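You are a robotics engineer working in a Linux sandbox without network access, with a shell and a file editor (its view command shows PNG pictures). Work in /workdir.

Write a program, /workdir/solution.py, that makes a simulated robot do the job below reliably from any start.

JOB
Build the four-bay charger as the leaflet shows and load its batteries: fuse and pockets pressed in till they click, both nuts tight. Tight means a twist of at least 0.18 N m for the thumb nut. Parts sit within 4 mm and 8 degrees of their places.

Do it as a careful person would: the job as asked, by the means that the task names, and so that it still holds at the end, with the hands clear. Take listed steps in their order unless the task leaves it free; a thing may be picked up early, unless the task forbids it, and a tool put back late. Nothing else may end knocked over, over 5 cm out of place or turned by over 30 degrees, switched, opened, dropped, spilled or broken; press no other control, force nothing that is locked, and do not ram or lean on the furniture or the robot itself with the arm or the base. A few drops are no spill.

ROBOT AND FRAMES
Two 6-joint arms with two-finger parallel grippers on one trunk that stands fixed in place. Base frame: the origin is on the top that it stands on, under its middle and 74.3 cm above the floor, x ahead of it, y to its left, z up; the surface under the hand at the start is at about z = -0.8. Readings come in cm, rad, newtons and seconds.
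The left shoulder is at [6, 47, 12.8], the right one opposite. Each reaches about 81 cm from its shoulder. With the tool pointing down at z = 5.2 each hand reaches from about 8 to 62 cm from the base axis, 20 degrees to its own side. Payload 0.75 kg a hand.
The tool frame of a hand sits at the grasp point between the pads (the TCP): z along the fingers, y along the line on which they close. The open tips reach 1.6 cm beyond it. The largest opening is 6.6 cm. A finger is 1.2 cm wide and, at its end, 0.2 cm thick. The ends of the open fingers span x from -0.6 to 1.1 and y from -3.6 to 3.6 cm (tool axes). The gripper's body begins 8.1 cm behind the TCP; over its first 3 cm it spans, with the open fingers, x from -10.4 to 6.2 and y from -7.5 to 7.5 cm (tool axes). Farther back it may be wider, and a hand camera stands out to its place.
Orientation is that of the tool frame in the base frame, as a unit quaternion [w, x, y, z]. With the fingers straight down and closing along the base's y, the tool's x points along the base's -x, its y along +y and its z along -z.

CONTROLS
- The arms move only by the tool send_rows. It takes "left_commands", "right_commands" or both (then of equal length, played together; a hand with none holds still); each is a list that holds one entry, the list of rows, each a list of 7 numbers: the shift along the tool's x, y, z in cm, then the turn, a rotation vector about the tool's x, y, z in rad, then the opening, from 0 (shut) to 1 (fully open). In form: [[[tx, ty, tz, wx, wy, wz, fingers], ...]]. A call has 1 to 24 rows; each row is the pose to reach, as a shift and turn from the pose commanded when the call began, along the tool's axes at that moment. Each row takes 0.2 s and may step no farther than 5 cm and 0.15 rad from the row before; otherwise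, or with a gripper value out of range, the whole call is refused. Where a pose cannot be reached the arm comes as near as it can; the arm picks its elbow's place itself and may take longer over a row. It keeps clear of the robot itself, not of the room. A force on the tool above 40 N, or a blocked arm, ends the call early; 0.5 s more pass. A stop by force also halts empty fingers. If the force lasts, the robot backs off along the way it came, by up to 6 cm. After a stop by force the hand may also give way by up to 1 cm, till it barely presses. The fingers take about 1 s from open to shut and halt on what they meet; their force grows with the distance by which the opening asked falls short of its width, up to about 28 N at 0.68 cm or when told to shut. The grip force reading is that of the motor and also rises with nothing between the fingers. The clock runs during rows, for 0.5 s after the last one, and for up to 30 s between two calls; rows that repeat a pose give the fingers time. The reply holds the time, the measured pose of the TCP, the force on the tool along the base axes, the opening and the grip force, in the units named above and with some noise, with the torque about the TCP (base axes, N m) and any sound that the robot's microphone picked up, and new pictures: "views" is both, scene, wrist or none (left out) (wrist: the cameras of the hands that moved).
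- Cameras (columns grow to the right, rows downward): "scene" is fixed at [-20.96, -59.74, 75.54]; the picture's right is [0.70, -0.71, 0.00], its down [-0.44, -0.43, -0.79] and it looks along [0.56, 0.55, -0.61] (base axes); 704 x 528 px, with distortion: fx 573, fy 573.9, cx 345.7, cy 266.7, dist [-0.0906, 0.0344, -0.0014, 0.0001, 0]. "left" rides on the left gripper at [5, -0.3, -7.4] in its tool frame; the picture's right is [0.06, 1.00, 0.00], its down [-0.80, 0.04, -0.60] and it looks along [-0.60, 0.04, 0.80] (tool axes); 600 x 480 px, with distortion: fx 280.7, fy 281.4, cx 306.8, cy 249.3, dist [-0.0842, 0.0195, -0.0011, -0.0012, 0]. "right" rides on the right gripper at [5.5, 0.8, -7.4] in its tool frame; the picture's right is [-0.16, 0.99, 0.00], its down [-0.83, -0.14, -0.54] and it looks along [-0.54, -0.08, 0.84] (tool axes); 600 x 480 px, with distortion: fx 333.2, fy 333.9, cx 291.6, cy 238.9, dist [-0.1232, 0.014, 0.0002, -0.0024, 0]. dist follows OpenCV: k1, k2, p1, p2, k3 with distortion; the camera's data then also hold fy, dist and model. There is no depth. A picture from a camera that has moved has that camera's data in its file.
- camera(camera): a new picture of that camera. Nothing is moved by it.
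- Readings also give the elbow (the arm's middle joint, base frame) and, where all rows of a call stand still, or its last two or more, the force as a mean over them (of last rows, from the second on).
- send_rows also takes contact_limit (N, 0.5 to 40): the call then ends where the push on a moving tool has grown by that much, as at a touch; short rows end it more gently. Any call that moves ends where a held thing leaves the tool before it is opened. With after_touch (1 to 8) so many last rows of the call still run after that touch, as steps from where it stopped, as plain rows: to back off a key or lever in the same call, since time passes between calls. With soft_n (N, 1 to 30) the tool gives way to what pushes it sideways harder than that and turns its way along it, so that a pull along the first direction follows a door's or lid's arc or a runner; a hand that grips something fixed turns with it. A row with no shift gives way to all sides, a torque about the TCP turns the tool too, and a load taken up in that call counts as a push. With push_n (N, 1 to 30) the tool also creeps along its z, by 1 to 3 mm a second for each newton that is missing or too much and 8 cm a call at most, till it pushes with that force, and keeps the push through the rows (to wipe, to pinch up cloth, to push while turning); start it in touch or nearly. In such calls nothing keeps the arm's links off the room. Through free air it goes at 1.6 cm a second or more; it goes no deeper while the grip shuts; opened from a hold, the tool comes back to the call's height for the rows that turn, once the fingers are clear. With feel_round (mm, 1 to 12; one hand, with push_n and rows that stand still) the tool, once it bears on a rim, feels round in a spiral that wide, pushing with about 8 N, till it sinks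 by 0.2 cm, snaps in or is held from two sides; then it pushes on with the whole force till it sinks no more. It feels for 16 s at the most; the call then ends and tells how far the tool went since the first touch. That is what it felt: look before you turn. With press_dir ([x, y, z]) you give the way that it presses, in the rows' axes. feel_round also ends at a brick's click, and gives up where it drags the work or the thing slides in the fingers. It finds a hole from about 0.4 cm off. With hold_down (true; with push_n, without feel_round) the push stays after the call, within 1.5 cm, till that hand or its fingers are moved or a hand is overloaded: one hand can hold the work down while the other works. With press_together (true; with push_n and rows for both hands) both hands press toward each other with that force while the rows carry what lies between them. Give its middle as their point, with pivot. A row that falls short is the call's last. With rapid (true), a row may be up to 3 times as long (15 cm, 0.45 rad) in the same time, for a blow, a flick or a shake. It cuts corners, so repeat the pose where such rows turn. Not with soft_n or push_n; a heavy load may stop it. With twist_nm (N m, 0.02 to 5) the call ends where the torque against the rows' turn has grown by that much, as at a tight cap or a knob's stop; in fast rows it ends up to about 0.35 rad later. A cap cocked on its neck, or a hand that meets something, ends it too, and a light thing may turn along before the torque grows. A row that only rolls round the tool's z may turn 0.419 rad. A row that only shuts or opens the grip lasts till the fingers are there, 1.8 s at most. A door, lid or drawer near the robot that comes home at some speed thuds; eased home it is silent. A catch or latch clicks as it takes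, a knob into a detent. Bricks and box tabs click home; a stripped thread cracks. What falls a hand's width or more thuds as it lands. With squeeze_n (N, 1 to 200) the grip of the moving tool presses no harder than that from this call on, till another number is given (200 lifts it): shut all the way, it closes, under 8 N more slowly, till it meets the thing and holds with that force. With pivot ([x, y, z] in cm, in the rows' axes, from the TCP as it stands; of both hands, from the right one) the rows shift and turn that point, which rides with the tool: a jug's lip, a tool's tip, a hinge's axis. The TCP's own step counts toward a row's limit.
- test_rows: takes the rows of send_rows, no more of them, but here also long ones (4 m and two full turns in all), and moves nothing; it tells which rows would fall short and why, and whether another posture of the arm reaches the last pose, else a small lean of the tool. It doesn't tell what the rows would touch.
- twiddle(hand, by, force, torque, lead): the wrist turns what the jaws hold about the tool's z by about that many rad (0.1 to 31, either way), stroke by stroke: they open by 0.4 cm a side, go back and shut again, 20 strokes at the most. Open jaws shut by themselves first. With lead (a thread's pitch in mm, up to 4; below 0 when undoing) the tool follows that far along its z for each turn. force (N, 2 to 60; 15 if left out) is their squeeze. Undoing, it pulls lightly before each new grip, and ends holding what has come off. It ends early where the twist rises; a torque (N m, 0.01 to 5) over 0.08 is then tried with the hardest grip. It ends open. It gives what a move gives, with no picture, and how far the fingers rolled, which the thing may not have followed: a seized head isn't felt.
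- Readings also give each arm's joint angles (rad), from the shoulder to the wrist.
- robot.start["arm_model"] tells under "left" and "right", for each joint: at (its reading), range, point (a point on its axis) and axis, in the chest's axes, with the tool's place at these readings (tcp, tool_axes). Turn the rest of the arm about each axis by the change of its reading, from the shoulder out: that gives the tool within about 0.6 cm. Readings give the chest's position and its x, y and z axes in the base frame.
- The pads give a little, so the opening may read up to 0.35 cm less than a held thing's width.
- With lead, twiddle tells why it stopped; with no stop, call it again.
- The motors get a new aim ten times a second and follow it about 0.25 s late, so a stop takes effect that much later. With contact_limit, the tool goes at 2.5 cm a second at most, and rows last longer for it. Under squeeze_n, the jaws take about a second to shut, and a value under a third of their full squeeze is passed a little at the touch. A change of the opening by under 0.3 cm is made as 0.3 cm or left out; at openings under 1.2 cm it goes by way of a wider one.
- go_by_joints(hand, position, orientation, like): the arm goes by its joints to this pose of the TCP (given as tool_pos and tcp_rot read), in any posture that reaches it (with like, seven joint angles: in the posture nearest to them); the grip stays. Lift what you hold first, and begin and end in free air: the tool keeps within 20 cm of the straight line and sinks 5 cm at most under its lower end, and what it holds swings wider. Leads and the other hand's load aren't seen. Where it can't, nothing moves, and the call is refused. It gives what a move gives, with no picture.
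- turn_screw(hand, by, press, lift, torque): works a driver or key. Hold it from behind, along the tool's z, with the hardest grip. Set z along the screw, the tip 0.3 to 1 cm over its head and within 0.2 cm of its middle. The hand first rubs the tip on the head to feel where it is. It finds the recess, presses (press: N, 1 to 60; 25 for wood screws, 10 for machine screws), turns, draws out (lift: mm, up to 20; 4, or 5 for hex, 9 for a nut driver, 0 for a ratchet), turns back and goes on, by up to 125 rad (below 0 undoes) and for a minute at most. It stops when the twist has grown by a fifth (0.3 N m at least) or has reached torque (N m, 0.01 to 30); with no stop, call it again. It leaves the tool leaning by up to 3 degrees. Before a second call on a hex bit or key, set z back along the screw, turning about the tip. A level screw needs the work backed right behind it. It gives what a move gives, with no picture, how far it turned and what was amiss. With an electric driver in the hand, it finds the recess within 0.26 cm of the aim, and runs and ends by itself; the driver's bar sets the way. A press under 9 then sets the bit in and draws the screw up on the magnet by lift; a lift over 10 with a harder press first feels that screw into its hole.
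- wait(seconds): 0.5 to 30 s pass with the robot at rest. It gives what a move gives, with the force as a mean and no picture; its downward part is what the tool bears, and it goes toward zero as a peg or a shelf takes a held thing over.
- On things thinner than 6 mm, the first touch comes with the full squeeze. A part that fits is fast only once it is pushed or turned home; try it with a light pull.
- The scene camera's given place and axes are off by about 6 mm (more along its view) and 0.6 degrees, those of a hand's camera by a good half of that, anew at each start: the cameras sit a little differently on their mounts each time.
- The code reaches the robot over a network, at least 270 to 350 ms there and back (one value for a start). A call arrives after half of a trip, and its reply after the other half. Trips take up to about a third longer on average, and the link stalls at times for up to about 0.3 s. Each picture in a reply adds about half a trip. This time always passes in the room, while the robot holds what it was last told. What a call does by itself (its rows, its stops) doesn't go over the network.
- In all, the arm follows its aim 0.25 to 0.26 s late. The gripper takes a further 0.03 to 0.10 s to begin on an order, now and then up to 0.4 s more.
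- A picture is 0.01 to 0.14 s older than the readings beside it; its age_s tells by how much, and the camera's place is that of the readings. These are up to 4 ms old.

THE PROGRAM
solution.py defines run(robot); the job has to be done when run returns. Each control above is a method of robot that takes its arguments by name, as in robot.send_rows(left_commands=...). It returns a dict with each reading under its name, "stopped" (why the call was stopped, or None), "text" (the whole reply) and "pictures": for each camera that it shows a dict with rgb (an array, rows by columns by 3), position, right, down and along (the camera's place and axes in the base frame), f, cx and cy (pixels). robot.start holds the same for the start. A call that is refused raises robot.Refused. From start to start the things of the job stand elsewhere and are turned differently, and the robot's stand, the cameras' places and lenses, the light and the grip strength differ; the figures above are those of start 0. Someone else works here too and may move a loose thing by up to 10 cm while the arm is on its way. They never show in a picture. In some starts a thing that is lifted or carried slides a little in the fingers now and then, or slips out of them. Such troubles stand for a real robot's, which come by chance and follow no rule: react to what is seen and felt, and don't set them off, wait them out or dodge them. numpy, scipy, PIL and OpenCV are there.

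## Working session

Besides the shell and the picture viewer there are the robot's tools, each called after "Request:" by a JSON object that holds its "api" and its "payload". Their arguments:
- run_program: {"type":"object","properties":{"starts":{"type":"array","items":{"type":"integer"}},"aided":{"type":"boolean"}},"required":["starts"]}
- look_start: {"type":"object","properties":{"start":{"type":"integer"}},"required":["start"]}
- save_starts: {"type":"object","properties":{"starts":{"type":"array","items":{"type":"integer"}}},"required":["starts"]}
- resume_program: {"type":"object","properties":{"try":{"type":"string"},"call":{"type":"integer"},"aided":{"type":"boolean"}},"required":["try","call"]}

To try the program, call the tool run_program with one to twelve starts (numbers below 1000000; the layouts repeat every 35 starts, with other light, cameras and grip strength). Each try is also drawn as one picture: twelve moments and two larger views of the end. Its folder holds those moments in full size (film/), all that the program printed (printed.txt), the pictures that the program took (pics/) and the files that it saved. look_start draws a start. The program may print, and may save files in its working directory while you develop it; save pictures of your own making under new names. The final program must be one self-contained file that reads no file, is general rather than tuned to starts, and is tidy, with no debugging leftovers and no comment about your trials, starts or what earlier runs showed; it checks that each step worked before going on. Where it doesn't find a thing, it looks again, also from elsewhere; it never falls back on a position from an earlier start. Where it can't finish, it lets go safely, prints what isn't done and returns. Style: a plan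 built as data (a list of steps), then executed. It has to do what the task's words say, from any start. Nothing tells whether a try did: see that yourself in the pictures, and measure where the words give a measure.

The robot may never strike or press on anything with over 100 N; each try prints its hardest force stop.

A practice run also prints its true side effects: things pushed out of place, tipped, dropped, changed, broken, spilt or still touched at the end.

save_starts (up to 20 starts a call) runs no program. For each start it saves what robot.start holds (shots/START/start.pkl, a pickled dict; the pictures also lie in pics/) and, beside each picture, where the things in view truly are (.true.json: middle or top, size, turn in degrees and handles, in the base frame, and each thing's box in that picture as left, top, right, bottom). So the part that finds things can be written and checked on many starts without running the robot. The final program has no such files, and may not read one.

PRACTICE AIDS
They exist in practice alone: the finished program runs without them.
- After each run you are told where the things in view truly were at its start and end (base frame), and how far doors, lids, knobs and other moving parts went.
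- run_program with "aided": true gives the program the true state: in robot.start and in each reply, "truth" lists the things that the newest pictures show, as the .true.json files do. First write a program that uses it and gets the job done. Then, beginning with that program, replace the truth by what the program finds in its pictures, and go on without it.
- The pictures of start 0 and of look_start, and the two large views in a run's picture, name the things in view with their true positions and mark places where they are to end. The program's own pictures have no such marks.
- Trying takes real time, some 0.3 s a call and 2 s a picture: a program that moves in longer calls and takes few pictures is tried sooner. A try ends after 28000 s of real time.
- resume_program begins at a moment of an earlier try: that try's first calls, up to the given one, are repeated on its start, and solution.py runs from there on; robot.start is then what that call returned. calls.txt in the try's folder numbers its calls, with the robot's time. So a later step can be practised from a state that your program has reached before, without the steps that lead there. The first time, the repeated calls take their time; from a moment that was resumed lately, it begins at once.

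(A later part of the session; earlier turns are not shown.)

```bash
cd /workdir && cat src/j_world.py src/n_run.py
```

```text
# --------------------------------------------------------------------------
# The things on the bench
# --------------------------------------------------------------------------

class Thing:
    def __init__(self, kind, belief):
        self.kind, self.belief = kind, belief
        self.found = self.fast = self.fitted = False
        self.frame = Frame(belief, belief.table, np.eye(4), np.zeros((6, 6)))

    @property
    def pose(self):
        return self.frame.pose

    @property
    def body(self):
        return Body(self.kind.model, self.pose, self.belief.size)

    @property
    def boxes(self):
        return boxes_at(self.pose, self.kind.middles * self.belief.size, self.kind.halves * self.belief.size)


class World:
    KIT = {CHASSIS: 1, COVER: 1, PACK: 4, PACK_RACK: 1, CARD: 4, CARD_RACK: 1, SUPPLY: 1, POCKET: 4, FAN: 1,
           CAPACITOR: 1, FUSE: 1, NUT: 2, HOLDER: 1}

    def __init__(self, rig):
        self.rig, self.belief = rig, rig.belief
        self.things = [Thing(kind, self.belief) for kind, count in self.KIT.items() for _ in range(count)]
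        self.chassis, self.cover = self.things[:2]
        self.terrain = None
        self.feet = np.vstack([upright_boxes(np.eye(4), TRUNK)]
                              + [upright_boxes(pose(arm.chain.shoulder * (1, 1, 0)), ARM_FOOT) for arm in rig.arms])

    @property
    def floor(self):
        return self.belief.table.pose[2, 3]

    @property
    def work(self):
        """What shows of the charger."""
        return self.cover if self.cover.fitted else self.chassis

    def bodies(self, *but):
        return [thing.body for thing in self.things if thing.found and thing not in but]

    def clutter(self, arm=None, but=None, reserved=()):
        """What is in the way; with an arm given, the other arm too.  Before the bench is mapped, all that is low."""
        others = [other.balls(other.joints.true) for other in self.rig.arms if arm and other is not arm]
        boxes = [self.feet + FEET_MARGIN * np.eye(16)[6]] + [ball_boxes(balls) for balls in (*others, *reserved)]
        if not self.terrain:
            return Clutter(boxes + [upright_boxes(np.eye(4), UNMAPPED)], 10.0)
        boxes += [thing.boxes for thing in self.things if thing.found and thing is not but]
        return Clutter(boxes, self.floor, self.terrain)

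    def map_terrain(self, views):
        """Maps what is neither a known thing nor the robot.  What reaches to the back is a leaning leaflet."""
        cells = Terrain.CELLS
        heights = carve(views, self.bodies(), cells, self.floor) - 1.5
        solid = ndimage.median_filter(heights, 3) > 3
        behind = np.cumsum(np.cumprod(solid[::-1], 0)[::-1], 0) * (np.abs(cells[..., 1]) < 58)
        heights = np.where(behind > 0, np.minimum(heights, behind / math.tan(LEAFLET_LEAN)), heights)
        ground = np.concatenate([cells, np.full_like(cells, (self.floor + 0.5, 0))], -1)
        known = Clutter([thing.boxes for thing in self.things if thing.found]).gaps(ground)
        heights[(known < np.where(behind > 0, 1.0, 1.8)) | (heights < 1)] = 0
        heights[(Clutter([self.feet]).gaps(ground) < 2.5) | ((cells[..., 0] < 18) & (heights > 12))] = 0
        heights[-1] = 40
        self.terrain = Terrain(heights, self.floor)

    def sight(self, view, thing, least, fewest=25):
        """Fits a thing to a view; the filter learns from the fit if it is good.  Returns the fit or None."""
        belief, arm = self.belief, view.arm
        relative, jacobian = belief.relation(arm.camera, thing.frame)
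        jacobian = np.vstack([jacobian, np.eye(1, Belief.ROOM)])
        guess, radius = Body(thing.kind.model, relative, belief.size), thing.kind.model.radius
        others = [body.seen_from(arm.camera.pose) for body in self.bodies(thing) + view.other_fingers]
        others = view.fingers + nearby(guess, others)
        slack = np.diag([0.012] * 3 + [0.012 / radius] * 3 + [0.025 / radius]) ** 2
        result = fit(view.picture, guess, 2 * jacobian @ belief.covariance @ jacobian.T + slack, others, rivals=4)
        if result.match < least or result.points < fewest:
            return None
        belief.learn(jacobian, *result.told(guess, slack))
        return result

    def calibrate(self, views):
        """Learns the errors of the arms from those of the views that show the chassis."""
        stands = [(arm.joints.read, arm.joints.load) for arm in self.rig.arms]
        corners = self.chassis.body.points(CHASSIS.middles)
        shares = [np.mean(view.window.margins(carry(inverse(view.pose), corners)) > 0) for view in views]
        waiting, used = [views[k] for k in np.argsort(shares)[::-1] if shares[k] > 0.4], []
        for view in waiting * 2:
            view.arm.stand(view.angles, view.load)
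            if view not in used and self.sight(view, self.chassis, 0.58, 150):
                used.append(view)
        for arm, stand in zip(self.rig.arms, stands):
            arm.stand(*stand)
        return used

    def spot_chassis(self, views):
        """Finds the chassis before the arms are calibrated, in one view at a time."""
        middle = np.array([[28.0, y, 0.0] for y in (-10, 0, 10, 20)])
        for view in sorted(views, key=lambda one: -one.window.margins(carry(inverse(one.pose), middle)).sum()):
            for score, where in USUAL_RESTS[CHASSIS].candidates([view], BENCH, self.floor, self.belief.size, 1):
                guess = Body(CHASSIS.model, where, self.belief.size).seen_from(view.pose)
                if score > 0.45 and fit(view.picture, guess, np.pad(spread(1.2, 3), (0, 1)), view.fingers).match > 0.6:
                    self.chassis.frame.put(self.belief.table, where, spread((2, 2, 0), (0, 0, 4)))
                    self.chassis.found = self.chassis.fitted = True
                    return
        raise Trouble("the chassis is not to be seen")

    def lose(self, thing):
        """The thing is not where it was thought to be; that place is kept as a hint."""
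        thing.frame.attach(self.belief.table)
        thing.found = False

    def study(self, thing, views, guesses):
        """Finds out how a thing sits, which may be raised or tilted."""
        witnessed = witnesses(thing.body, views, self.bodies(thing), 5)
        best = max((examine(thing.kind, where, self.belief.size, witnessed[::order], level)
                    for where in guesses for order, level in ((1, True), (1, False), (-1, False))),
                   key=lambda find: find.score)
        thing.frame.put(thing.frame.parent, best.pose, spread(0.1, 1.5))
        if best.score < DOUBTFUL:
            self.lose(thing)

    def follow_work(self, views, corners):
        """Finds the chassis, or the cover on it, after it has been moved; what is fitted goes along."""
        top, size = self.work, self.belief.size
        loose = [thing.body for thing in self.things if thing.found and not thing.fitted]
        for _, where in USUAL_RESTS[top.kind].candidates(views, corners, top.pose[2, 3], size, 3):
            find = examine(top.kind, where, size, witnesses(Body(top.kind.model, where, size), views, loose, 5))
            if find.score > DOUBTFUL:
                where = min(find.pose @ top.kind.twins, key=lambda twin: norm(between(top.pose, twin)[3:]))
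                self.chassis.frame.put(self.belief.table, where @ inverse(top.pose) @ self.chassis.pose, RESTING)
                return

    def missing(self, kind):
        return [thing for thing in self.things if thing.kind is kind and not thing.found]

    def taken(self, kind, where):
        """Whether a thing at that pose would stand in something else."""
        boxes = [self.feet] + [thing.boxes for thing in self.things if thing.found and thing.kind not in RACKS.get(kind, ())]
        core = carry(where, (0.6 * kind.shell + 0.4 * kind.model.middle) * self.belief.size)
        return Clutter(boxes).gaps(dots(core)).min() < 0

    def guesses(self, rest, views, corners):
        """Poses worth trying for a thing: the places in its rack, then what looks like it from above."""
        size = self.belief.size
        if rest.kind in RACKS and rest is USUAL_RESTS[rest.kind]:
            kind, pitch = RACKS[rest.kind]
            for rack in self.present(kind):
                for slot in (*SLOTS, -1, 0, 1):
                    yield rack.pose @ pose(np.array([slot * pitch, 0, RACK_FLOOR]) * size, rot(Z * QUARTER * (kind is PACK_RACK)))
        for _, where in rest.candidates(views, corners, self.floor, size, 200):
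            yield where

    def present(self, kind):
        return [thing for thing in self.things if thing.kind is kind and thing.found]

    def search(self, rests, views, corners, most=10):
        """Looks in the views for the missing things that may lie in those ways."""
        size, finds, known = self.belief.size, [], set(self.present(PACK))
        for rest in rests:
            kind, wanted, tried = rest.kind, len(self.missing(rest.kind)), []
            for where in self.guesses(rest, views, corners) if wanted else ():
                if sum(find.score > SURE for find in tried) >= wanted or len(tried) >= wanted + most:
                    break
                spot = carry(where, kind.model.middle * size)
                if self.taken(kind, where) or any(norm(spot - carry(find.pose, kind.model.middle * size)) < 1.5
                                                  for find in tried if find.score > SURE):
                    continue
                witnessed = witnesses(Body(kind.model, where, size), views, self.bodies(), 5)
                find = examine(kind, where, size, witnessed)
                if find.score > DOUBTFUL / 2 and rest.yaws[-1] > math.pi:
                    other = examine(kind, half_turned(kind, find.pose, size), size, witnessed)
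                    find = max(find, other, key=lambda one: one.score)
                tried.append(find)
            finds += tried
        for find in sorted(finds, key=lambda one: -one.score):
            if find.score > DOUBTFUL and not self.taken(find.kind, find.pose):
                for thing in self.missing(find.kind)[:1]:
                    thing.frame.put(self.belief.table, find.pose, RESTING)
                    thing.found = True
        for pack in set(self.present(PACK)) - known:
            self.read_label(pack, views)
        return finds

    def read_label(self, pack, views):
        """Settles which way a pack's label faces; returns whether that is as it was thought."""
        witnessed, about = witnesses(pack.body, views, self.bodies(pack), 16), turned(math.pi * Z)
        front, back = (label_evidence(Body(PACK.model, where, self.belief.size), witnessed)
                       for where in (pack.pose, pack.pose @ about))
        if back > front:
            pack.frame.relabel(about)
        return front >= back


FEET_MARGIN = 0.8    # cm that the robot keeps off its own body at the least
LEAFLET_LEAN = 30 * DEG
UNMAPPED = [(80, 0, 60, 300, 0, 34), (90, 0, 50, 300, 0, 200), (35, -90, 70, 56, 0, 24)]
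RESTING = spread((0.25, 0.25, 0.1), (0.5, 0.5, 3))    # how well a thing that has just been found is known
SURE, DOUBTFUL = 0.47, 0.35
RACKS = {CARD: (CARD_RACK, 3.6), PACK: (PACK_RACK, 4.6)}


def tidy_up(lookout, fitting):
    """Sets down what a hand still holds, and takes both hands away."""
    for arm in sorted(lookout.rig.arms, key=lambda one: not one.held) * 3:
        try:
            if arm.held:
                fitting.put_away()
            arm.rise(lookout.world.clutter(arm))
            lookout.park(arm)
        except Trouble as trouble:
            print(f"While tidying up: {trouble}.")


def run(robot):
    lookout, fitting, done = Lookout(World(Rig(robot))), None, 0
    try:
        lookout.survey()
        for step in PLAN:
            fitting = Fitting(lookout, step)
            fitting.run()
            done += 1
        print("The charger is built and loaded.")
    except Trouble as trouble:
        print(f"Stopped: {trouble}.  Not fitted: {', '.join(step.kind.name for step in PLAN[done:])}.")
    tidy_up(lookout, fitting)
```

```bash
cd /workdir && cat src/a_geometry.py src/b_models.py
```

```text
"""Builds the four-bay charger and loads its batteries.

The hand cameras find the parts by fitting solid models to their pictures.  One
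Kalman filter holds the parts' poses and the errors of both arms.  Each step of
PLAN fetches a part, sets it down for a new grip where it has to be turned over
or is out of reach, puts it into its seat and checks that it sits there.
"""
import functools
import itertools
import math
import re
from dataclasses import dataclass, field

import cv2
import numpy as np
from scipy import ndimage
from scipy.sparse.csgraph import dijkstra
from scipy.spatial import ConvexHull
from scipy.spatial.transform import Rotation

# --------------------------------------------------------------------------
# Poses (4 x 4 matrices; lengths in cm, angles in rad)
# --------------------------------------------------------------------------

DEG, QUARTER = math.pi / 180, math.pi / 2
X, Y, Z = np.eye(3)
FACES_DOWN = [0 * X, QUARTER * X, -QUARTER * X, QUARTER * Y, -QUARTER * Y, math.pi * X]    # a turn for each side of a box


def rot(vector):
    return cv2.Rodrigues(np.asarray(vector, float))[0]


def rotvec(matrix):
    axis = np.array([matrix[2, 1] - matrix[1, 2], matrix[0, 2] - matrix[2, 0],
                     matrix[1, 0] - matrix[0, 1]]) / 2
    sine = math.sqrt(axis @ axis)
    cosine = (matrix[0, 0] + matrix[1, 1] + matrix[2, 2] - 1) / 2
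    if sine > 1e-4:
        return axis * (math.atan2(sine, cosine) / sine)
    return axis if cosine > 0 else Rotation.from_matrix(matrix[:3, :3]).as_rotvec()


def pose(place=(0, 0, 0), turn=None):
    matrix = np.eye(4)
    matrix[:3, 3] = place
    if turn is not None:
        matrix[:3, :3] = turn
    return matrix


def turned(vector):
    return pose(turn=rot(vector))


def inverse(matrix):
    back = matrix[:3, :3].T
    return pose(-back @ matrix[:3, 3], back)


def nudge(twist):
    """The pose made of a shift and a rotation vector."""
    return pose(twist[:3], rot(twist[3:6]))


def between(first, second):
    """The shift and rotation vector that lead from one pose to another, in the first one's axes."""
    step = inverse(first) @ second
    return np.concatenate([step[:3, 3], rotvec(step)])


def shifted(matrix, shift):
    return pose(shift) @ matrix


def carry(matrix, points):
    return np.asarray(points) @ matrix[:3, :3].T + matrix[:3, 3]


def norm(vector):
    return np.sqrt(np.sum(np.square(vector), axis=-1))


def unit(vector):
    return vector / np.maximum(norm(vector), 1e-12)[..., None]


def angle(first, second):
    return math.acos(np.clip(unit(first) @ unit(second), -1, 1))


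# --------------------------------------------------------------------------
# Solid models
# --------------------------------------------------------------------------

class Solid:
    """A convex piece of one colour."""

    def __init__(self, corners, colour, outlined=True):
        self.corners = np.asarray(corners, float)
        self.colour = colour
        self.outlined = outlined

    def moved(self, matrix):
        return Solid(carry(matrix, self.corners), self.colour, self.outlined)

    def faces_and_edges(self):
        hull = ConvexHull(self.corners)
        same = np.abs(hull.equations[:, None] - hull.equations[None]).max(2) < 1e-6
        firsts, face = np.unique(same.argmax(1), return_inverse=True)
        edges = [(*np.delete(hull.simplices[i], k), face[i], face[j])
                 for i, around in enumerate(hull.neighbors)
                 for k, j in enumerate(around) if face[i] < face[j]]
        return hull.equations[firsts], np.array(edges)


class Model:
    """A set of solids, made ready for casting rays, outlining and measuring distances."""

    def __init__(self, solids):
        self.solids = solids
        shapes = [solid.faces_and_edges() for solid in solids]
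        self.planes = [planes for planes, _ in shapes]
        self.corners = np.concatenate([solid.corners for solid in solids])
        self.colours = np.array([solid.colour for solid in solids], float)
        self.low, self.high = self.corners.min(0), self.corners.max(0)
        self.middle = (self.low + self.high) / 2
        self.radius = norm(self.corners - self.middle).max()
        self.lows = np.array([solid.corners.min(0) for solid in solids])
        self.highs = np.array([solid.corners.max(0) for solid in solids])
        self.middles, self.radii = (self.lows + self.highs) / 2, norm(self.highs - self.lows) / 2
        ends, sides, first = [np.zeros((0, 2), int)], [np.zeros((0, 2, 4))], 0
        for solid, (planes, edges) in zip(solids, shapes):
            if solid.outlined:
                ends.append(edges[:, :2] + first)
                sides.append(planes[edges[:, 2:]])
            first += len(solid.corners)
        self.edge_ends, self.edge_sides = np.concatenate(ends), np.concatenate(sides)
        self.sharp = (self.edge_sides[:, 0, :3] * self.edge_sides[:, 1, :3]).sum(1) < 0.6
        counts = np.array([len(planes) for planes in self.planes])
        self.batches = []
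        for members in (np.flatnonzero(counts <= 8), np.flatnonzero(counts > 8)):
            if len(members):
                padded = [np.resize(self.planes[i], (counts[members].max(), 4)) for i in members]
                self.batches.append((members, np.array(padded)))

    def cast(self, eye, rays):
        """For unit rays from one point: which hit, how far off, on what colour and normal."""
        hits = []
        for members, planes in self.batches:
            toward = self.middles[members] - eye
            along = rays @ toward.T
            ray, solid = np.nonzero(along ** 2 > norm(toward) ** 2 - self.radii[members] ** 2)
            slope = np.einsum("nfk,nk->nf", planes[solid, :, :3], rays[ray]) + 1e-12
            crossing = -(planes[..., :3] @ eye + planes[..., 3])[solid] / slope
            entering = np.where(slope < 0, crossing, -np.inf)
            face, enters = entering.argmax(1), entering.max(1)
            hit = (enters < np.where(slope > 0, crossing, np.inf).min(1)) & (enters > 0)
            index = members[solid[hit]]
            hits.append((ray[hit], enters[hit] - 1e-6 * index, self.colours[index],
                         planes[solid[hit], face[hit], :3]))
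        ray, far, colour, normal = (np.concatenate(column) for column in zip(*hits))
        order = np.lexsort((far, ray))
        nearest = order[np.diff(ray[order], prepend=-1) > 0]
        return ray[nearest], far[nearest], colour[nearest], normal[nearest]


def block(xs, ys, zs, colour, outlined=True):
    return Solid(list(itertools.product(xs, ys, zs)), colour, outlined)


def box(x, y, length, width, zs, colour, outlined=True):
    return block((x - length / 2, x + length / 2), (y - width / 2, y + width / 2), zs, colour, outlined)


def cone(x, y, rings, colour, outlined=True, sides=20):
    """A round solid through rings given as (diameter, height)."""
    turns = np.arange(sides) * 2 * math.pi / sides
    return Solid([(x + d / 2 * math.cos(a), y + d / 2 * math.sin(a), z) for d, z in rings for a in turns],
                 colour, outlined)


def rod(x, y, diameter, zs, colour, outlined=True):
    return cone(x, y, [(diameter, z) for z in zs], colour, outlined)


def loft(rings, colour, rounding=0.0):
    """A solid through rectangles given as (length, width, height), with rounded corners."""
    turns = np.linspace(0, math.pi / 2, 3 if rounding else 1)
    return Solid([(a * (length / 2 + rounding * (math.cos(t) - 1)), b * (width / 2 + rounding * (math.sin(t) - 1)), z)
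                  for length, width, z in rings for a in (-1, 1) for b in (-1, 1) for t in turns], colour)


def frame(x, y, length, width, wall, zs, colour):
    """Four walls round an opening of the given length and width."""
    return [piece for side in (-1, 1) for piece in (
        box(x + side * (length + wall) / 2, y, wall, width + 2 * wall, zs, colour),
        box(x, y + side * (width + wall) / 2, length + 2 * wall, wall, zs, colour))]


def ring(x, y, bore, diameter, zs, colour, sides=16):
    step = 2 * math.pi / sides
    return [Solid([(x + d / 2 * math.cos(a), y + d / 2 * math.sin(a), z)
                   for d in (bore, diameter) for a in (k * step, (k + 1) * step) for z in zs], colour)
            for k in range(sides)]


TABLE, METAL, BLACK, SLATE, GREY = (165, 165, 165), (190, 190, 182), (52, 54, 52), (79, 86, 92), (88, 90, 96)
GREEN, IVORY, ORANGE, BLUE, STEEL = (55, 95, 55), (185, 180, 155), (218, 126, 50), (68, 96, 147), (222, 218, 210)
TEAL, YELLOW, WHITE, LABEL, DULL = (60, 150, 145), (188, 168, 75), (205, 200, 196), (175, 175, 165), (140, 138, 135)

PLATE, RACK_FLOOR, COVER_TOP, POCKET_FOOT, POCKET_FLOOR = 0.9, 0.6, 5.3, 0.95, 1.26
CARD_SEATS = [(-6.0 + 3.2 * k, -3.5) for k in range(4)]
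FUSE_SEAT, SUPPLY_SEAT, FAN_SEAT, CAPACITOR_SEAT = (6.8, -3.5), (-2.8, 3.7), (4.0, 3.7), (6.9, 4.0)
STUDS = [(-8.8, 0.0), (8.8, 0.0)]
POSTS = list(itertools.product((-9.6, 9.6), (-6.6, 6.6)))
BAYS = list(itertools.product((-4.1, 4.1), (4.7, -4.7)))
SLOTS = (-1.5, -0.5, 0.5, 1.5)
NUT_SCALLOPS = 16


def chassis_solids():
    solids = [box(0, 0, 21, 15, (0.5, PLATE), METAL), box(0, 0, 18, 12, (0, 0.5), METAL, False)]
    for seat in CARD_SEATS:
        solids += frame(*seat, 0.85, 4.74, 0.2, (PLATE, PLATE + 0.97), BLACK)
    solids += frame(*FUSE_SEAT, 0.42, 2.26, 0.35, (PLATE, PLATE + 1.17), BLACK)
    solids.append(box(*FUSE_SEAT, 0.5, 2.3, (PLATE, PLATE + 0.02), BLACK, False))
    solids += frame(*SUPPLY_SEAT, 8.56, 4.16, 0.2, (PLATE, PLATE + 0.76), BLACK)
    solids += frame(*FAN_SEAT, 1.35, 4.15, 0.2, (PLATE, PLATE + 0.96), BLACK)
    solids += ring(*CAPACITOR_SEAT, 2.18, 2.69, (PLATE, PLATE + 0.89), BLACK)
    for stud in STUDS:
        solids += [rod(*stud, 1.0, (PLATE, 5.9), METAL), rod(*stud, 0.48, (5.9, 7.4), METAL)]
    return solids + [box(*post, 1.0, 1.0, (PLATE, PLATE + 0.68), METAL) for post in POSTS]


def chassis_bulk():
    """Boxes as (x, y, length, width, bottom, top)."""
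    return ([(0, 0, 21, 15, 0, PLATE), (*FUSE_SEAT, 1.15, 3.0, 0, 2.1), (*SUPPLY_SEAT, 9.0, 4.6, 0, 1.7),
             (*FAN_SEAT, 1.8, 4.6, 0, 1.9), (*CAPACITOR_SEAT, 2.6, 2.6, 0, 1.8)]
            + [(*seat, 1.25, 5.15, 0, 1.9) for seat in CARD_SEATS] + [(*post, 1, 1, 0, 2.1) for post in POSTS]
            + [(*stud, side, side, 0, top) for stud in STUDS for side, top in ((0.9, 5.9), (0.5, 7.4))])


def cover_solids():
    top = (COVER_TOP - 0.03, COVER_TOP)
    solids = frame(0, 0, 20.4, 14.4, 0.3, (0, COVER_TOP), SLATE)
    solids += [block((-10.5, 10.5), ys, top, SLATE) for ys in ((-7.5, -5.63), (-3.77, 3.77), (5.63, 7.5))]
    solids += [block(xs, (-7.5, 7.5), top, SLATE) for xs in ((-10.5, -7.15), (-1.05, 1.05), (7.15, 10.5))]
    solids += [rod(*stud, 0.84, (COVER_TOP - 0.02, COVER_TOP + 0.005), BLACK) for stud in STUDS]
    return solids + [loft([(7.82, 1.23, COVER_TOP), (7.82, 1.23, 7.54), (7.5, 0.9, 7.7)], BLACK),
                     box(0, 0, 20.4, 14.4, (0, 0.01), SLATE, False)]


def card_solids():
    return [box(0, 0, 0.7, 4.6, (0, 1.15), IVORY), box(0, 0, 0.16, 4.6, (1.15, 4.0), GREEN),
            box(0, 0, 0.8, 2.2, (2.07, 3.8), BLACK)]


def supply_solids():
    holes = [box(0.7 * i, 0.8 * j - 1.2, 0.34, 0.34, (3.3, 3.405), GREY) for i in range(-5, 6) for j in range(4)]
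    return [box(0, 0, 8.4, 4.0, (0, 3.4), STEEL), box(0, 0, 4.0, 4.002, (1.1, 2.6), YELLOW)] + holes


def fan_solids():
    return [box(0, 0, 1.2, 4.0, (0, 4.0), BLACK)]


def capacitor_solids():
    return [rod(0, 0, 2.0, (0, 3.44), BLUE), rod(0, 0, 1.55, (3.0, 3.5), WHITE)]


def fuse_solids():
    return [box(0, 0, 0.26, 2.1, (0, 1.18), METAL), box(0, 0, 0.84, 2.9, (1.18, 3.38), ORANGE)]


def nut_solids(bore):
    return [rod(0, 0, 2.33, (0.35, 1.6), WHITE), rod(0, 0, 1.5, (0, 0.35), WHITE, False),
            rod(0, 0, 0.63, (-0.005, 1.605), bore)]


def pocket_solids():
    return ([loft([(5.62, 1.34, 0), (6.02, 1.74, 0.2), (6.02, 1.74, 0.82)], BLACK),
             box(0, 0, 6.74, 2.27, (0.82, POCKET_FLOOR), BLACK, False)]
            + frame(0, 0, 6.12, 1.65, 0.31, (0.82, 3.43), BLACK))


def pack_solids():
    return [loft([(5.9, 1.46, 0), (5.9, 1.46, 7.2), (5.5, 1.06, 7.43)], BLACK, 0.44),
            loft([(5.902, 1.462, 6.42), (5.902, 1.462, 7.17)], TEAL, 0.44),
            block((-2.06, 2.06), (-0.731, 0), (1.8, 6.2), LABEL)]


def rack_solids(length, width, pitch, slot, wall, height, slots=4):
    return [box(0, 0, length, width, (0, RACK_FLOOR), GREY)] + [
        piece for k in range(slots)
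        for piece in frame(pitch * (k - (slots - 1) / 2), 0, *slot, wall, (RACK_FLOOR, height), GREY)]


def pack_rack_solids(filled):
    return rack_solids(17.43, 7.69, 4.6, (1.72, 6.16), 0.35, 2.2) + [
        solid.moved(pose((4.6 * slot, 0, RACK_FLOOR), rot(QUARTER * Z))) for slot in filled for solid in pack_solids()[:2]]


class Kind:
    """A sort of thing: its looks, the boxes that bound it, and the turns that leave it the same."""

    def __init__(self, name, solids, bulk=None, twins=2, mass=0.02, look=None):
        self.name, self.model, self.mass = name, Model(solids), mass
        self.look = Model(look) if look else self.model    # as it is to be expected from afar
        extent = self.model.high - self.model.low
        x, y, length, width, bottom, top = np.array(bulk or [(0, 0, *extent[:2], 0, extent[2])], float).T
        self.middles = np.stack([x, y, (bottom + top) / 2], 1)
        self.halves = np.stack([length, width, top - bottom], 1) / 2
        self.round = twins > 4
        self.twins = [turned(Z * 2 * math.pi * k / twins) for k in range(twins)]
        steps = [np.linspace(-1, 1, int(min(side / 0.8, 7)) + 2) for side in extent]
        grid = np.array(list(itertools.product(*steps)))
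        self.shell = self.model.middle + grid[np.abs(grid).max(1) == 1] * extent / 2


CHASSIS = Kind("chassis", chassis_solids(), chassis_bulk(), twins=1)
COVER = Kind("cover", cover_solids(), [(0, 0, 21, 15, 0, COVER_TOP), (0, 0, 7.8, 1.2, 0, 7.7)], mass=0.2)
CARD = Kind("card", card_solids(), [(0, 0, 0.7, 4.6, 0, 1.2), (0, 0, 0.4, 4.6, 0, 4), (0, 0, 0.8, 2.2, 0, 3.8)])
SUPPLY = Kind("power supply", supply_solids(), mass=0.1)
FAN = Kind("fan", fan_solids())
CAPACITOR = Kind("capacitor", capacitor_solids(), twins=12)
FUSE = Kind("fuse", fuse_solids(), [(0, 0, 0.4, 2.2, 0, 1.2), (0, 0, 0.9, 2.9, 1.2, 3.4)])
NUT = Kind("nut", nut_solids(DULL), twins=12, look=nut_solids(BLACK))
POCKET = Kind("pocket", pocket_solids())
PACK = Kind("pack", pack_solids(), twins=1, mass=0.08)
CARD_RACK = Kind("card rack", rack_solids(13.6, 6.32, 3.6, (0.7, 4.6), 0.45, 1.6))
PACK_RACK = Kind("pack rack", pack_rack_solids(()), look=pack_rack_solids(SLOTS))
HOLDER = Kind("fuse holder", rack_solids(2.4, 3.9, 0, (0.5, 2.3), 0.4, 1.6, slots=1))

FULL_OPENING = 6.6
FINGER_TIP = 1.65
FINGER_OUTLINE = [(-0.21, 0, FINGER_TIP), (0.78, 0, FINGER_TIP), (-0.21, 0.16, FINGER_TIP), (0.78, 0.16, FINGER_TIP),
                  (3.0, 0.6, -5), (-2.6, 0.67, -5), (2.2, 3.1, -5), (-2.6, 3.1, -5), (-2.6, 0.8, -8), (-2.6, 3, -8)]
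FINGERS = {side: Model([Solid(np.array(FINGER_OUTLINE) * (1, side, 1), BLACK, False)]) for side in (-1, 1)}


def finger_balls():
    """Balls (x, y, z, radius) that fill the finger on the tool's +y side when the grip is shut."""
    balls = []
    for back in (0.1, 0.5, 1.0, 1.7, 2.6, 3.7, 5.1, 6.7, 8.4):
        radius = min(0.08 + 0.175 * back, 1.25)
        first, last = max(-0.21 - 0.36 * back, -2.4), min(0.78 + 0.29 * back, 2.9)
        balls += [(x, 0.1 * back + radius, FINGER_TIP - back, radius)
                  for x in np.linspace(first + 0.7 * radius, last - 0.7 * radius, 3)]
    return np.array(balls)


FINGER_BALLS = finger_balls()
PALM_BALLS = np.array([(0, y, -8.7, 2.2) for y in (-5.7, -2.9, 0, 2.9, 5.7)]
                      + [(-1.5, 0, -11.2, 3.3), (-5.5, 0, -11.5, 2.6), (-8.2, -1, -11.9, 2.8), (-8.2, 1, -11.9, 2.8),
                         (3.3, 0, -9.0, 1.8)])
# The robot's own feet as boxes (x, y, length, width, bottom, top): about a shoulder, and about the trunk.
ARM_FOOT = [(-5.0, 0, 31, 21, -1, 1.0), (0, 0, 14, 14, 0, 9), (0, 0, 10, 10, 0, 15), (-12, 0, 14, 11, 0, 6)]
TRUNK = [(0, 0, 10, 7, -1, 4), (0, 0, 7, 10, -1, 4), (-1, 0, 8, 7, 0, 13), (-8, 0, 14, 6, 0, 30), (-20, 0, 26, 14, 0, 90)]
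```

```bash
cd /workdir && cat src/f_clutter.py src/g_arm.py
```

```text
# --------------------------------------------------------------------------
# Keeping clear of things
# --------------------------------------------------------------------------

def boxes_at(where, middles, halves, rounding=0.0):
    """Rows of (middle, half sides, rounding, axes) for boxes given in the frame `where`."""
    count = len(middles)
    return np.hstack([carry(where, middles), np.broadcast_to(halves, (count, 3)),
                      np.broadcast_to(rounding, count)[:, None], np.tile(where[:3, :3].ravel(), (count, 1))])


def upright_boxes(where, bulk):
    x, y, length, width, bottom, top = np.array(bulk, float).reshape(-1, 6).T
    return boxes_at(where, np.stack([x, y, (bottom + top) / 2], 1), np.stack([length, width, top - bottom], 1) / 2)


def dots(points):
    """Points as balls without a radius."""
    return np.concatenate([points, np.zeros_like(points[..., :1])], -1)


def ball_boxes(balls):
    return boxes_at(np.eye(4), balls[:, :3], 0.0, balls[:, 3])


def placed_balls(where, balls):
    """Balls given in a frame, for one pose of that frame or for many."""
    middles = balls[:, :3] @ np.swapaxes(where[..., :3, :3], -1, -2) + where[..., None, :3, 3]
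    return np.concatenate([middles, np.broadcast_to(balls[:, 3:], (*middles.shape[:-1], 1))], -1)


def ball_gaps(first, second):
    """The least distance between two sets of balls."""
    one, other = first[..., :3], second[..., :3]
    squares = ((one ** 2).sum(-1)[..., :, None] + (other ** 2).sum(-1)[..., None, :]
               - 2 * one @ np.swapaxes(other, -1, -2))
    return (np.sqrt(np.abs(squares)) - first[..., :, None, 3] - second[..., None, :, 3]).min((-1, -2))


class Terrain:
    """Things of unknown shape, as heights over a grid of 1 cm."""

    CELLS = np.stack(np.meshgrid(np.arange(-6.0, 73), np.arange(-80.0, 76), indexing="ij"), -1)

    def __init__(self, heights, floor):
        self.origin = np.append(self.CELLS[0, 0], floor + 0.5)
        self.distances = ndimage.distance_transform_edt(np.arange(45) >= heights[..., None]).astype(np.float32)

    def gaps(self, balls):
        places = (balls[:, :3] - self.origin).T
        return ndimage.map_coordinates(self.distances, places, order=1, mode="nearest") - balls[:, 3]


class Clutter:
    """Rounded boxes and terrain over a level floor."""

    FAR = 3.0

    def __init__(self, boxes, floor=-99.0, terrain=None):
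        self.boxes, self.floor, self.terrain = np.concatenate(boxes).astype(np.float32), floor, terrain
        self.axes = self.boxes[:, 7:].reshape(-1, 3, 3)
        reach = (np.abs(self.axes) @ self.boxes[:, 3:6, None])[..., 0] + self.boxes[:, 6:7] + self.FAR
        self.lows, self.highs = self.boxes[:, :3] - reach, self.boxes[:, :3] + reach

    def gaps(self, balls):
        """Each ball's distance from the nearest surface, up to FAR."""
        flat = balls.reshape(-1, 4).astype(np.float32)
        gaps = np.minimum(flat[:, 2] - flat[:, 3] - self.floor, self.FAR).astype(np.float32)
        if self.terrain:
            gaps = np.minimum(gaps, self.terrain.gaps(flat))
        for first in range(0, len(flat), 20000):
            points, radii = flat[first:first + 20000, :3], flat[first:first + 20000, 3:]
            near = np.ones((len(points), len(self.boxes)), bool)
            for axis in range(3):
                near &= points[:, axis, None] + radii > self.lows[:, axis]
                near &= points[:, axis, None] - radii < self.highs[:, axis]
            ball, which = np.nonzero(near)
            boxes = self.boxes[which, :7]
            beyond = np.abs(np.einsum("ni,nij->nj", points[ball] - boxes[:, :3], self.axes[which])) - boxes[:, 3:6]
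            distance = norm(np.maximum(beyond, 0)) + np.minimum(beyond.max(1), 0)
            np.minimum.at(gaps, first + ball, distance - boxes[:, 6] - radii[ball, 0])
        return gaps.reshape(balls.shape[:-1])


# --------------------------------------------------------------------------
# Moving an arm
# --------------------------------------------------------------------------

class Trouble(Exception):
    """Something did not go as planned."""


LEVERS = np.array([50, 50, 35, 22, 22, 12])


def stride(first, second):
    """About how far (cm) the hand goes between two sets of joint angles."""
    return norm((second - first) * LEVERS)


def fingers_at(tool, width):
    return [Body(model, tool @ pose(side * width / 2 * Y)) for side, model in FINGERS.items()]


@dataclass(eq=False)
class View:
    """A hand camera's picture and how its arm stood."""
    picture: Picture
    arm: "Arm"
    angles: np.ndarray
    width: float
    load: float

    def __post_init__(self):
        self.picture.white = table_colour(self) if self.pose[2, 3] > 20 and not self.load else self.arm.white
        self.arm.white = 0.8 * self.arm.white + 0.2 * self.picture.white
        other = self.arm.rig.other(self.arm)
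        self.other_fingers = fingers_at(other.tool.pose, other.width)

    def window(self):
        return Window(self.arm, self.fingers)

    @property
    def pose(self):
        joints = self.arm.joints
        return joints.chain.tool(joints.true_for(self.angles, self.load)) @ self.arm.camera.local.value

    @property
    def fingers(self):
        return self.arm.fingers_seen(self.width)


class Arm:
    GIVE = np.array([0.0, 2.8, 2.6, 9.0, 6.0, 0.0]) * 1e-3    # rad by which a motor yields to 1 N m
    LEAD = np.array([2.4, 3.0, 7.3, 2.5, 3.3, 3.0]) * 1e-3    # rad by which an aim must lead to beat friction
    DRAG = np.array([0.0, 1.6, 0.0, 0.0, 0.0, 0.0]) * 1e-3    # and how much more for each N m borne
    SHAKE = np.array([8, 0, 20, 12, 12, 12]) * 1e-3           # rad of a shake that frees all joints but the shoulder
    WOBBLE = spread(0.04, 0.08)                               # what the model of the arm leaves unexplained
    BERTH = 2.0                                               # cm kept from everything on the way

    def __init__(self, rig, side):
        start, belief = rig.robot.start, rig.belief
        self.rig, self.side = rig, side
        self.chain = Chain(start["arm_model"][side], np.array(start["chest position"]))
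        self.joints = Joints(belief, self.chain)
        self.tool = Frame(belief, self.joints, np.eye(4), self.WOBBLE)
        self.held = None
        self.read(start)
        self.lens = Picture(start["pictures"][side])
        self.white = self.lens.white
        self.mount = inverse(self.chain.tool(self.joints.read)) @ self.lens.read_pose
        self.camera = Frame(belief, self.tool, self.mount, spread((0.35, 0.35, 0.7), 0.4))
        self.opening, self.trim = self.width, np.zeros(6)
        self.guess_aim()

    # ---- readings

    def stand(self, angles, load):
        moved = stride(angles, self.joints.read)
        if moved > 0:
            kept = 0.8 * math.exp(-moved / 15)
            self.tool.local.value = nudge(kept * between(np.eye(4), self.tool.local.value))
            self.rig.belief.forget(self.tool.local, (1 - kept ** 2) * self.WOBBLE, kept)
        self.joints.set(angles, load)

    def read(self, reply):
        self.stand(np.array(reply[f"{self.side}_joint angles"])[Chain.MOVING] * self.chain.signs,
                   self.held.kind.mass if self.held else 0.0)
        self.width = reply[f"{self.side}_grip_width"]
        self.force = np.array(reply[f"{self.side}_ft_force"])
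        self.twist = -np.array(reply[f"{self.side}_wrist_torque"]) @ self.tool.pose[:3, 2]

    def guess_aim(self):
        """After a call that stopped or steered by itself, the motors' aim is only known roughly."""
        self.aim, self.lead, self.aim_known = self.aim_for(self.joints.true), np.zeros(6), False

    def aim_for(self, true):
        """The joint angles to ask for, so that the arm comes to rest at `true`."""
        return self.joints.reading_for(true) - self.GIVE * self.chain.torques(true, self.joints.load)

    @property
    def friction(self):
        return self.LEAD + self.DRAG * np.abs(self.joints.torques)

    def angles_for(self, tool):
        return self.chain.solve(tool @ inverse(self.tool.local.value))

    # ---- shape

    def fingers_seen(self, width):
        """The fingers, in the camera's frame."""
        return fingers_at(inverse(self.camera.local.value), width)

    def palm_balls(self):
        return np.vstack([PALM_BALLS, [*carry(self.mount, -Z), 1.9]])

    def hand_balls(self, width):
        finger = FINGER_BALLS + (0, width / 2, 0, 0)
        return np.vstack([finger, finger * (1, -1, 1, 1), self.palm_balls()])

    def limb_balls(self, angles):
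        """Balls along the upper arm (4), the forearm (7) and the wrist (2)."""
        elbow, wrist, _, _, tool = self.chain.links(angles)
        shoulder = np.broadcast_to(self.chain.shoulder, elbow.shape)
        middles = np.concatenate([np.linspace(shoulder, elbow, 7, axis=-2)[..., 3:, :],
                                  np.linspace(elbow, wrist, 9, axis=-2)[..., 1:, :],
                                  (wrist + 4.5 * tool[..., :3, 2])[..., None, :]], -2)
        radii = np.array([5.0] * 4 + [3.0] * 3 + [3.8] * 6)[:, None]
        return np.concatenate([middles, np.broadcast_to(radii, (*middles.shape[:-1], 1))], -1)

    def load_balls(self):
        """Points on what the hand holds, in the tool's frame."""
        if not self.held:
            return np.zeros((0, 4))
        return dots(carry(self.held.frame.local.value, self.held.kind.shell * self.rig.belief.size))

    def balls(self, angles):
        return np.vstack([placed_balls(self.chain.tool(angles), self.hand_balls(self.width)), self.limb_balls(angles)])

    def gaps(self, angles, clutter, width=None, loaded=True):
        """For each set of joint angles, the arm's distance from the clutter and from itself."""
        hand = self.hand_balls(max(self.width, self.opening) if width is None else width)
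        moved = placed_balls(self.chain.tool(angles), np.vstack([hand, self.load_balls()]) if loaded else hand)
        limbs = self.limb_balls(angles)
        own = ball_gaps(moved[..., 2 * len(FINGER_BALLS):len(hand), :], limbs[..., :10, :])
        return np.minimum(clutter.gaps(np.concatenate([moved, limbs], -2)).min(-1), own)

    # ---- motion

    def call(self, control, **arguments):
        before, reply = self.width, self.rig.call(control, **arguments)
        if self.held and self.width < before - 0.3:
            self.guess_aim()
            raise Trouble("it slipped in the fingers")
        return reply

    def play(self, aims, **options):
        """Sends joint angles as rows; returns the last reply."""
        for first in range(0, len(aims), 24):
            some, origin = aims[first:first + 24], self.chain.tool(self.aim)
            fingers = float(np.clip(self.opening / FULL_OPENING, 0, 1))
            rows = [[*between(origin, tool).tolist(), fingers] for tool in self.chain.tool(np.array(some))]
            reply = self.call("send_rows", **{f"{self.side}_commands": [rows]}, **options)
            for aim in some:
                self.aim, self.lead = aim, np.clip(self.lead + aim - self.aim, -self.friction, self.friction)
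            if "out of reach" in reply["text"]:
                self.guess_aim()
                raise Trouble(f"the {self.side} arm does not get there")
            if reply["stopped"] or "push_n" in options:
                self.guess_aim()
                break
        return reply

    def may_reach(self, tool):
        """Asks the robot, which keeps its hands off its own body, whether it would take a pose."""
        origin, goal = self.chain.tool(self.aim), self.chain.tool(self.aim_for(self.angles_for(tool)))
        rows = [[*between(origin, shifted(goal, height * Z)).tolist(), 0.8] for height in (12, -0.4)]
        text = self.rig.call("test_rows", **{f"{self.side}_commands": [rows]})["text"]
        return not re.search("no clear posture|row 2: the arm would meet", text)

    def rows_along(self, corners, pace):
        """Joint angles, one set for a row, from the present aim through the corners."""
        aims = [self.aim]
        for corner in corners:
            tools = self.chain.tool(np.linspace(aims[-1], corner, 9))
            steps = 8 * np.array([between(first, second) for first, second in zip(tools, tools[1:])])
            count = int(max(norm(steps[:, :3]).max() / pace, norm(steps[:, 3:]).max() / 0.135)) + 1
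            aims += list(np.linspace(aims[-1], corner, count + 1)[1:]) + [corner]
        return aims[1:-1]

    def renew_aim(self):
        """Tells the arm a whole pose again, so that its aim is known."""
        self.guess_aim()
        tool = self.chain.tool(self.aim)
        like = np.insert(self.aim * self.chain.signs, 2, 0.0)
        try:
            reply = self.call("go_by_joints", hand=self.side, position=tool[:3, 3].tolist(), like=like.tolist(),
                              orientation=np.roll(Rotation.from_matrix(tool[:3, :3]).as_quat(), 1).tolist())
            self.aim_known = not reply["stopped"]
        except self.rig.robot.Refused:
            pass

    def route(self, goal, clutter):
        """Corners of a clear way to the goal, from a roadmap whose edges are checked when needed."""
        ends, random = np.array([self.joints.true, goal]), self.rig.random
        allowed = self.gaps(ends, clutter) - 0.15

        def clear(angles):
            needed = np.minimum(self.BERTH, (allowed + 0.08 * stride(angles[:, None], ends)).min(1))
            return self.gaps(angles, clutter) >= needed

        def passable(first, second):
            line = np.linspace(first, second, int(stride(first, second) / 1.5) + 3)
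            return clear(line[1::4]).all() and clear(line).all()

        if passable(*ends):
            return [goal]
        for count, scatter in ((40, 1.0), (100, 6.0), (200, 14.0)):
            shares = np.clip(random.uniform(-0.4, 1.4, (count, 1)), 0, 1)
            tools = self.chain.tool(ends[0] + shares * (ends[1] - ends[0]))
            lifts = random.uniform(0.05, 1, (count, 1))
            tools[:, :3, 3] += lifts * (22 * Z + scatter * random.normal(size=(count, 3)))
            nodes = self.chain.solve(tools)
            nodes[::3, 3:] = (ends[0] + shares * (ends[1] - ends[0]))[::3, 3:]
            nodes[1::3, 3:5] += random.random((len(nodes[1::3]), 1)) * ((0, 1.3) - nodes[1::3, 3:5])
            nodes = np.clip(nodes, self.chain.low + 0.05, self.chain.high - 0.05)
            nodes = np.vstack([ends, nodes[clear(nodes)]])
            lengths, checked = stride(nodes[:, None], nodes) + 3, set()
            for _ in range(150):
                before = dijkstra(lengths, indices=1, return_predecessors=True)[1]
                if before[0] < 0:
                    break
                way = [0]
                while way[-1] != 1:
                    way.append(before[way[-1]])
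                for edge in zip(way, way[1:]):
                    if edge not in checked and not passable(*nodes[list(edge)]):
                        lengths[edge] = lengths[edge[::-1]] = 0
                        break
                    checked.add(edge)
                else:
                    return list(nodes[way[1:]])
        raise Trouble(f"the {self.side} arm finds no clear way")

    def travel(self, goal, clutter):
        """Goes round the clutter to the given joint angles."""
        self.trim = np.zeros(6)
        for corner in self.route(goal, clutter):
            if not self.aim_known and self.gaps(self.joints.true, clutter) > 1.5:
                self.renew_aim()
            rows = self.rows_along([self.aim_for(corner)], 2.5 if self.held else 3.5)
            eased = rows[:-1] + [0.3 * ([self.aim] + rows)[-2] + 0.7 * rows[-1], rows[-1]]
            reply = self.play(eased)
            if reply["stopped"] or stride(self.joints.true, corner) > 5:
                self.guess_aim()
                raise Trouble(f"the {self.side} arm was held up on its way ({reply['stopped']})")

    def glide(self, tool, pace=1.0, **options):
        """Moves the tool straight to a pose, leading each joint by what its friction takes."""
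        here = self.tool.pose
        step = between(here, tool)
        count = int(max(norm(step[:3]) / pace, norm(step[3:]) / 0.08)) + 1
        course = self.angles_for(np.array([here @ nudge(step * k / count) for k in range(count + 1)]))
        course = np.clip(np.unwrap(course, axis=0), self.chain.low - 0.02, self.chain.high + 0.02)
        lead, aims = self.lead, []
        for before, angles in zip(course, course[1:]):
            lead = np.where(np.abs(angles - course[0]) > 1e-3, np.sign(angles - before) * self.friction, lead)
            aims.append(self.aim_for(angles) + lead)
        return self.play(self.rows_along(aims[:1], 4.0) + aims[1:], **options)

    def rise(self, clutter):
        """Goes up, or back along the fingers, as far as that is clear and within reach."""
        here = self.tool.pose
        ways = [unit(Z - lean * here[:3, 2]) * far for far in (6, 3) for lean in ((0, 1) if self.held else (9, 1, 0))]
        for way in ways if here[2, 3] < 20 else ():
            course = self.angles_for(np.array([shifted(here, way * share) for share in np.linspace(0, 1, 7)]))
            gaps = self.gaps(course, clutter, loaded=False)
            if self.chain.room(course).min() > 0 and gaps.min() > min(gaps[0] - 0.1, 0.5):
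                self.glide(shifted(here, way), 0.7)
                return

    def shifts(self, angles, point):
        """How a point of the tool moves in the base frame with each joint: 3 x 6."""
        return self.chain.tool(angles)[:3, :3] @ (adjoint(pose(-point)) @ self.chain.jacobian(angles))[:3]

    def poised(self, tool, point, height):
        """The joint angles from which the shoulder alone lowers the point by `height` and the tool into its pose."""
        angles = self.angles_for(tool)
        angles[1] += height / self.shifts(angles, point)[2, 1]
        return angles

    def astray(self, goal, point):
        """By how much (cm) the point would pass beside its goal if the shoulder alone went on."""
        shifts, miss = self.shifts(goal, point), goal - self.joints.true
        way = shifts @ miss
        twist = (self.chain.axes(goal)[1].T @ miss)[2]
        return math.hypot(norm(way - shifts[:, 1] * way[2] / shifts[2, 1]), 2 * twist)

    def settle(self, goal, point, tolerance):
        """Lets the joints swing out about the goal, where friction would hold them short of it."""
        for count in range(10):
            if self.astray(goal, point) < tolerance * (1 + 0.1 * count):
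                break
            aim = self.aim_for(goal) + self.trim
            self.play([aim - share * self.SHAKE for share in (1, -0.8, 0.64, -0.5, 0.4, -0.3, 0.2, -0.1, 0)])
            self.trim += (goal - self.joints.true) * (self.SHAKE > 0) / (1.5 + 0.5 * count)

    def dip(self, point, depth):
        """Lowers the point by the shoulder alone, so that the other joints keep their places."""
        start = self.aim.copy()
        start[1] += self.friction[1] - self.lead[1]
        end = start.copy()
        end[1] -= depth / self.shifts(self.joints.true, point)[2, 1]
        return self.play(list(np.linspace(start, end, int(depth / 0.25) + 2)))

    def roll(self, turn, **options):
        """Turns the last joint alone."""
        shares = np.linspace(0, 1, int(abs(turn) / 0.25) + 2)[1:, None]
        return self.play(list(self.aim + shares * turn * np.eye(6)[5]), **options)

    def free_rolls(self, angles, clutter):
        """The ends of the widest range, up to half a turn, through which the last joint can turn there."""
        rolled = np.tile(angles, (31, 1))
        rolled[:, 5] = np.linspace(self.chain.low[5] + 0.15, self.chain.high[5] - 0.15, len(rolled))
        gaps = clutter.gaps(placed_balls(self.chain.tool(rolled), self.palm_balls())).min(1)
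        runs, _ = ndimage.label(gaps > gaps.max() - 1.5)
        first, last = rolled[runs == np.bincount(runs)[1:].argmax() + 1, 5][[0, -1]]
        spare = max(last - first - 3.0, 0) / 2
        return first + spare, last - spare

    def push(self, force, **options):
        """Creeps straight down till the tool presses with that force, then relaxes."""
        reply = self.play([self.aim] * 6, push_n=force, press_dir=(-self.tool.pose[2, :3]).tolist(), **options)
        self.renew_aim()
        return reply

    def set_opening(self, opening, **options):
        self.opening = opening
        return self.play([self.aim] * 2, **options)

    def look(self):
        picture = Picture(self.call("camera", camera=self.side)["pictures"][self.side])
        return View(picture, self, self.joints.read, self.width, self.joints.load)


class Rig:
    """The robot's two arms and the filter that they share."""

    def __init__(self, robot):
        self.robot, self.belief, self.random = robot, Belief(), np.random.default_rng(0)
        self.arms, self.clicks = [Arm(self, side) for side in ("left", "right")], 0

    def call(self, control, **arguments):
        reply = getattr(self.robot, control)(**arguments)
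        self.clicks += bool(re.search(r"heard:.*(click|snap)", reply.get("text", "")))
        for arm in self.arms:
            if f"{arm.side}_joint angles" in reply:
                arm.read(reply)
        return reply

    @property
    def free_arms(self):
        return [arm for arm in self.arms if not arm.held]

    def other(self, arm):
        return self.arms[arm is self.arms[0]]
```

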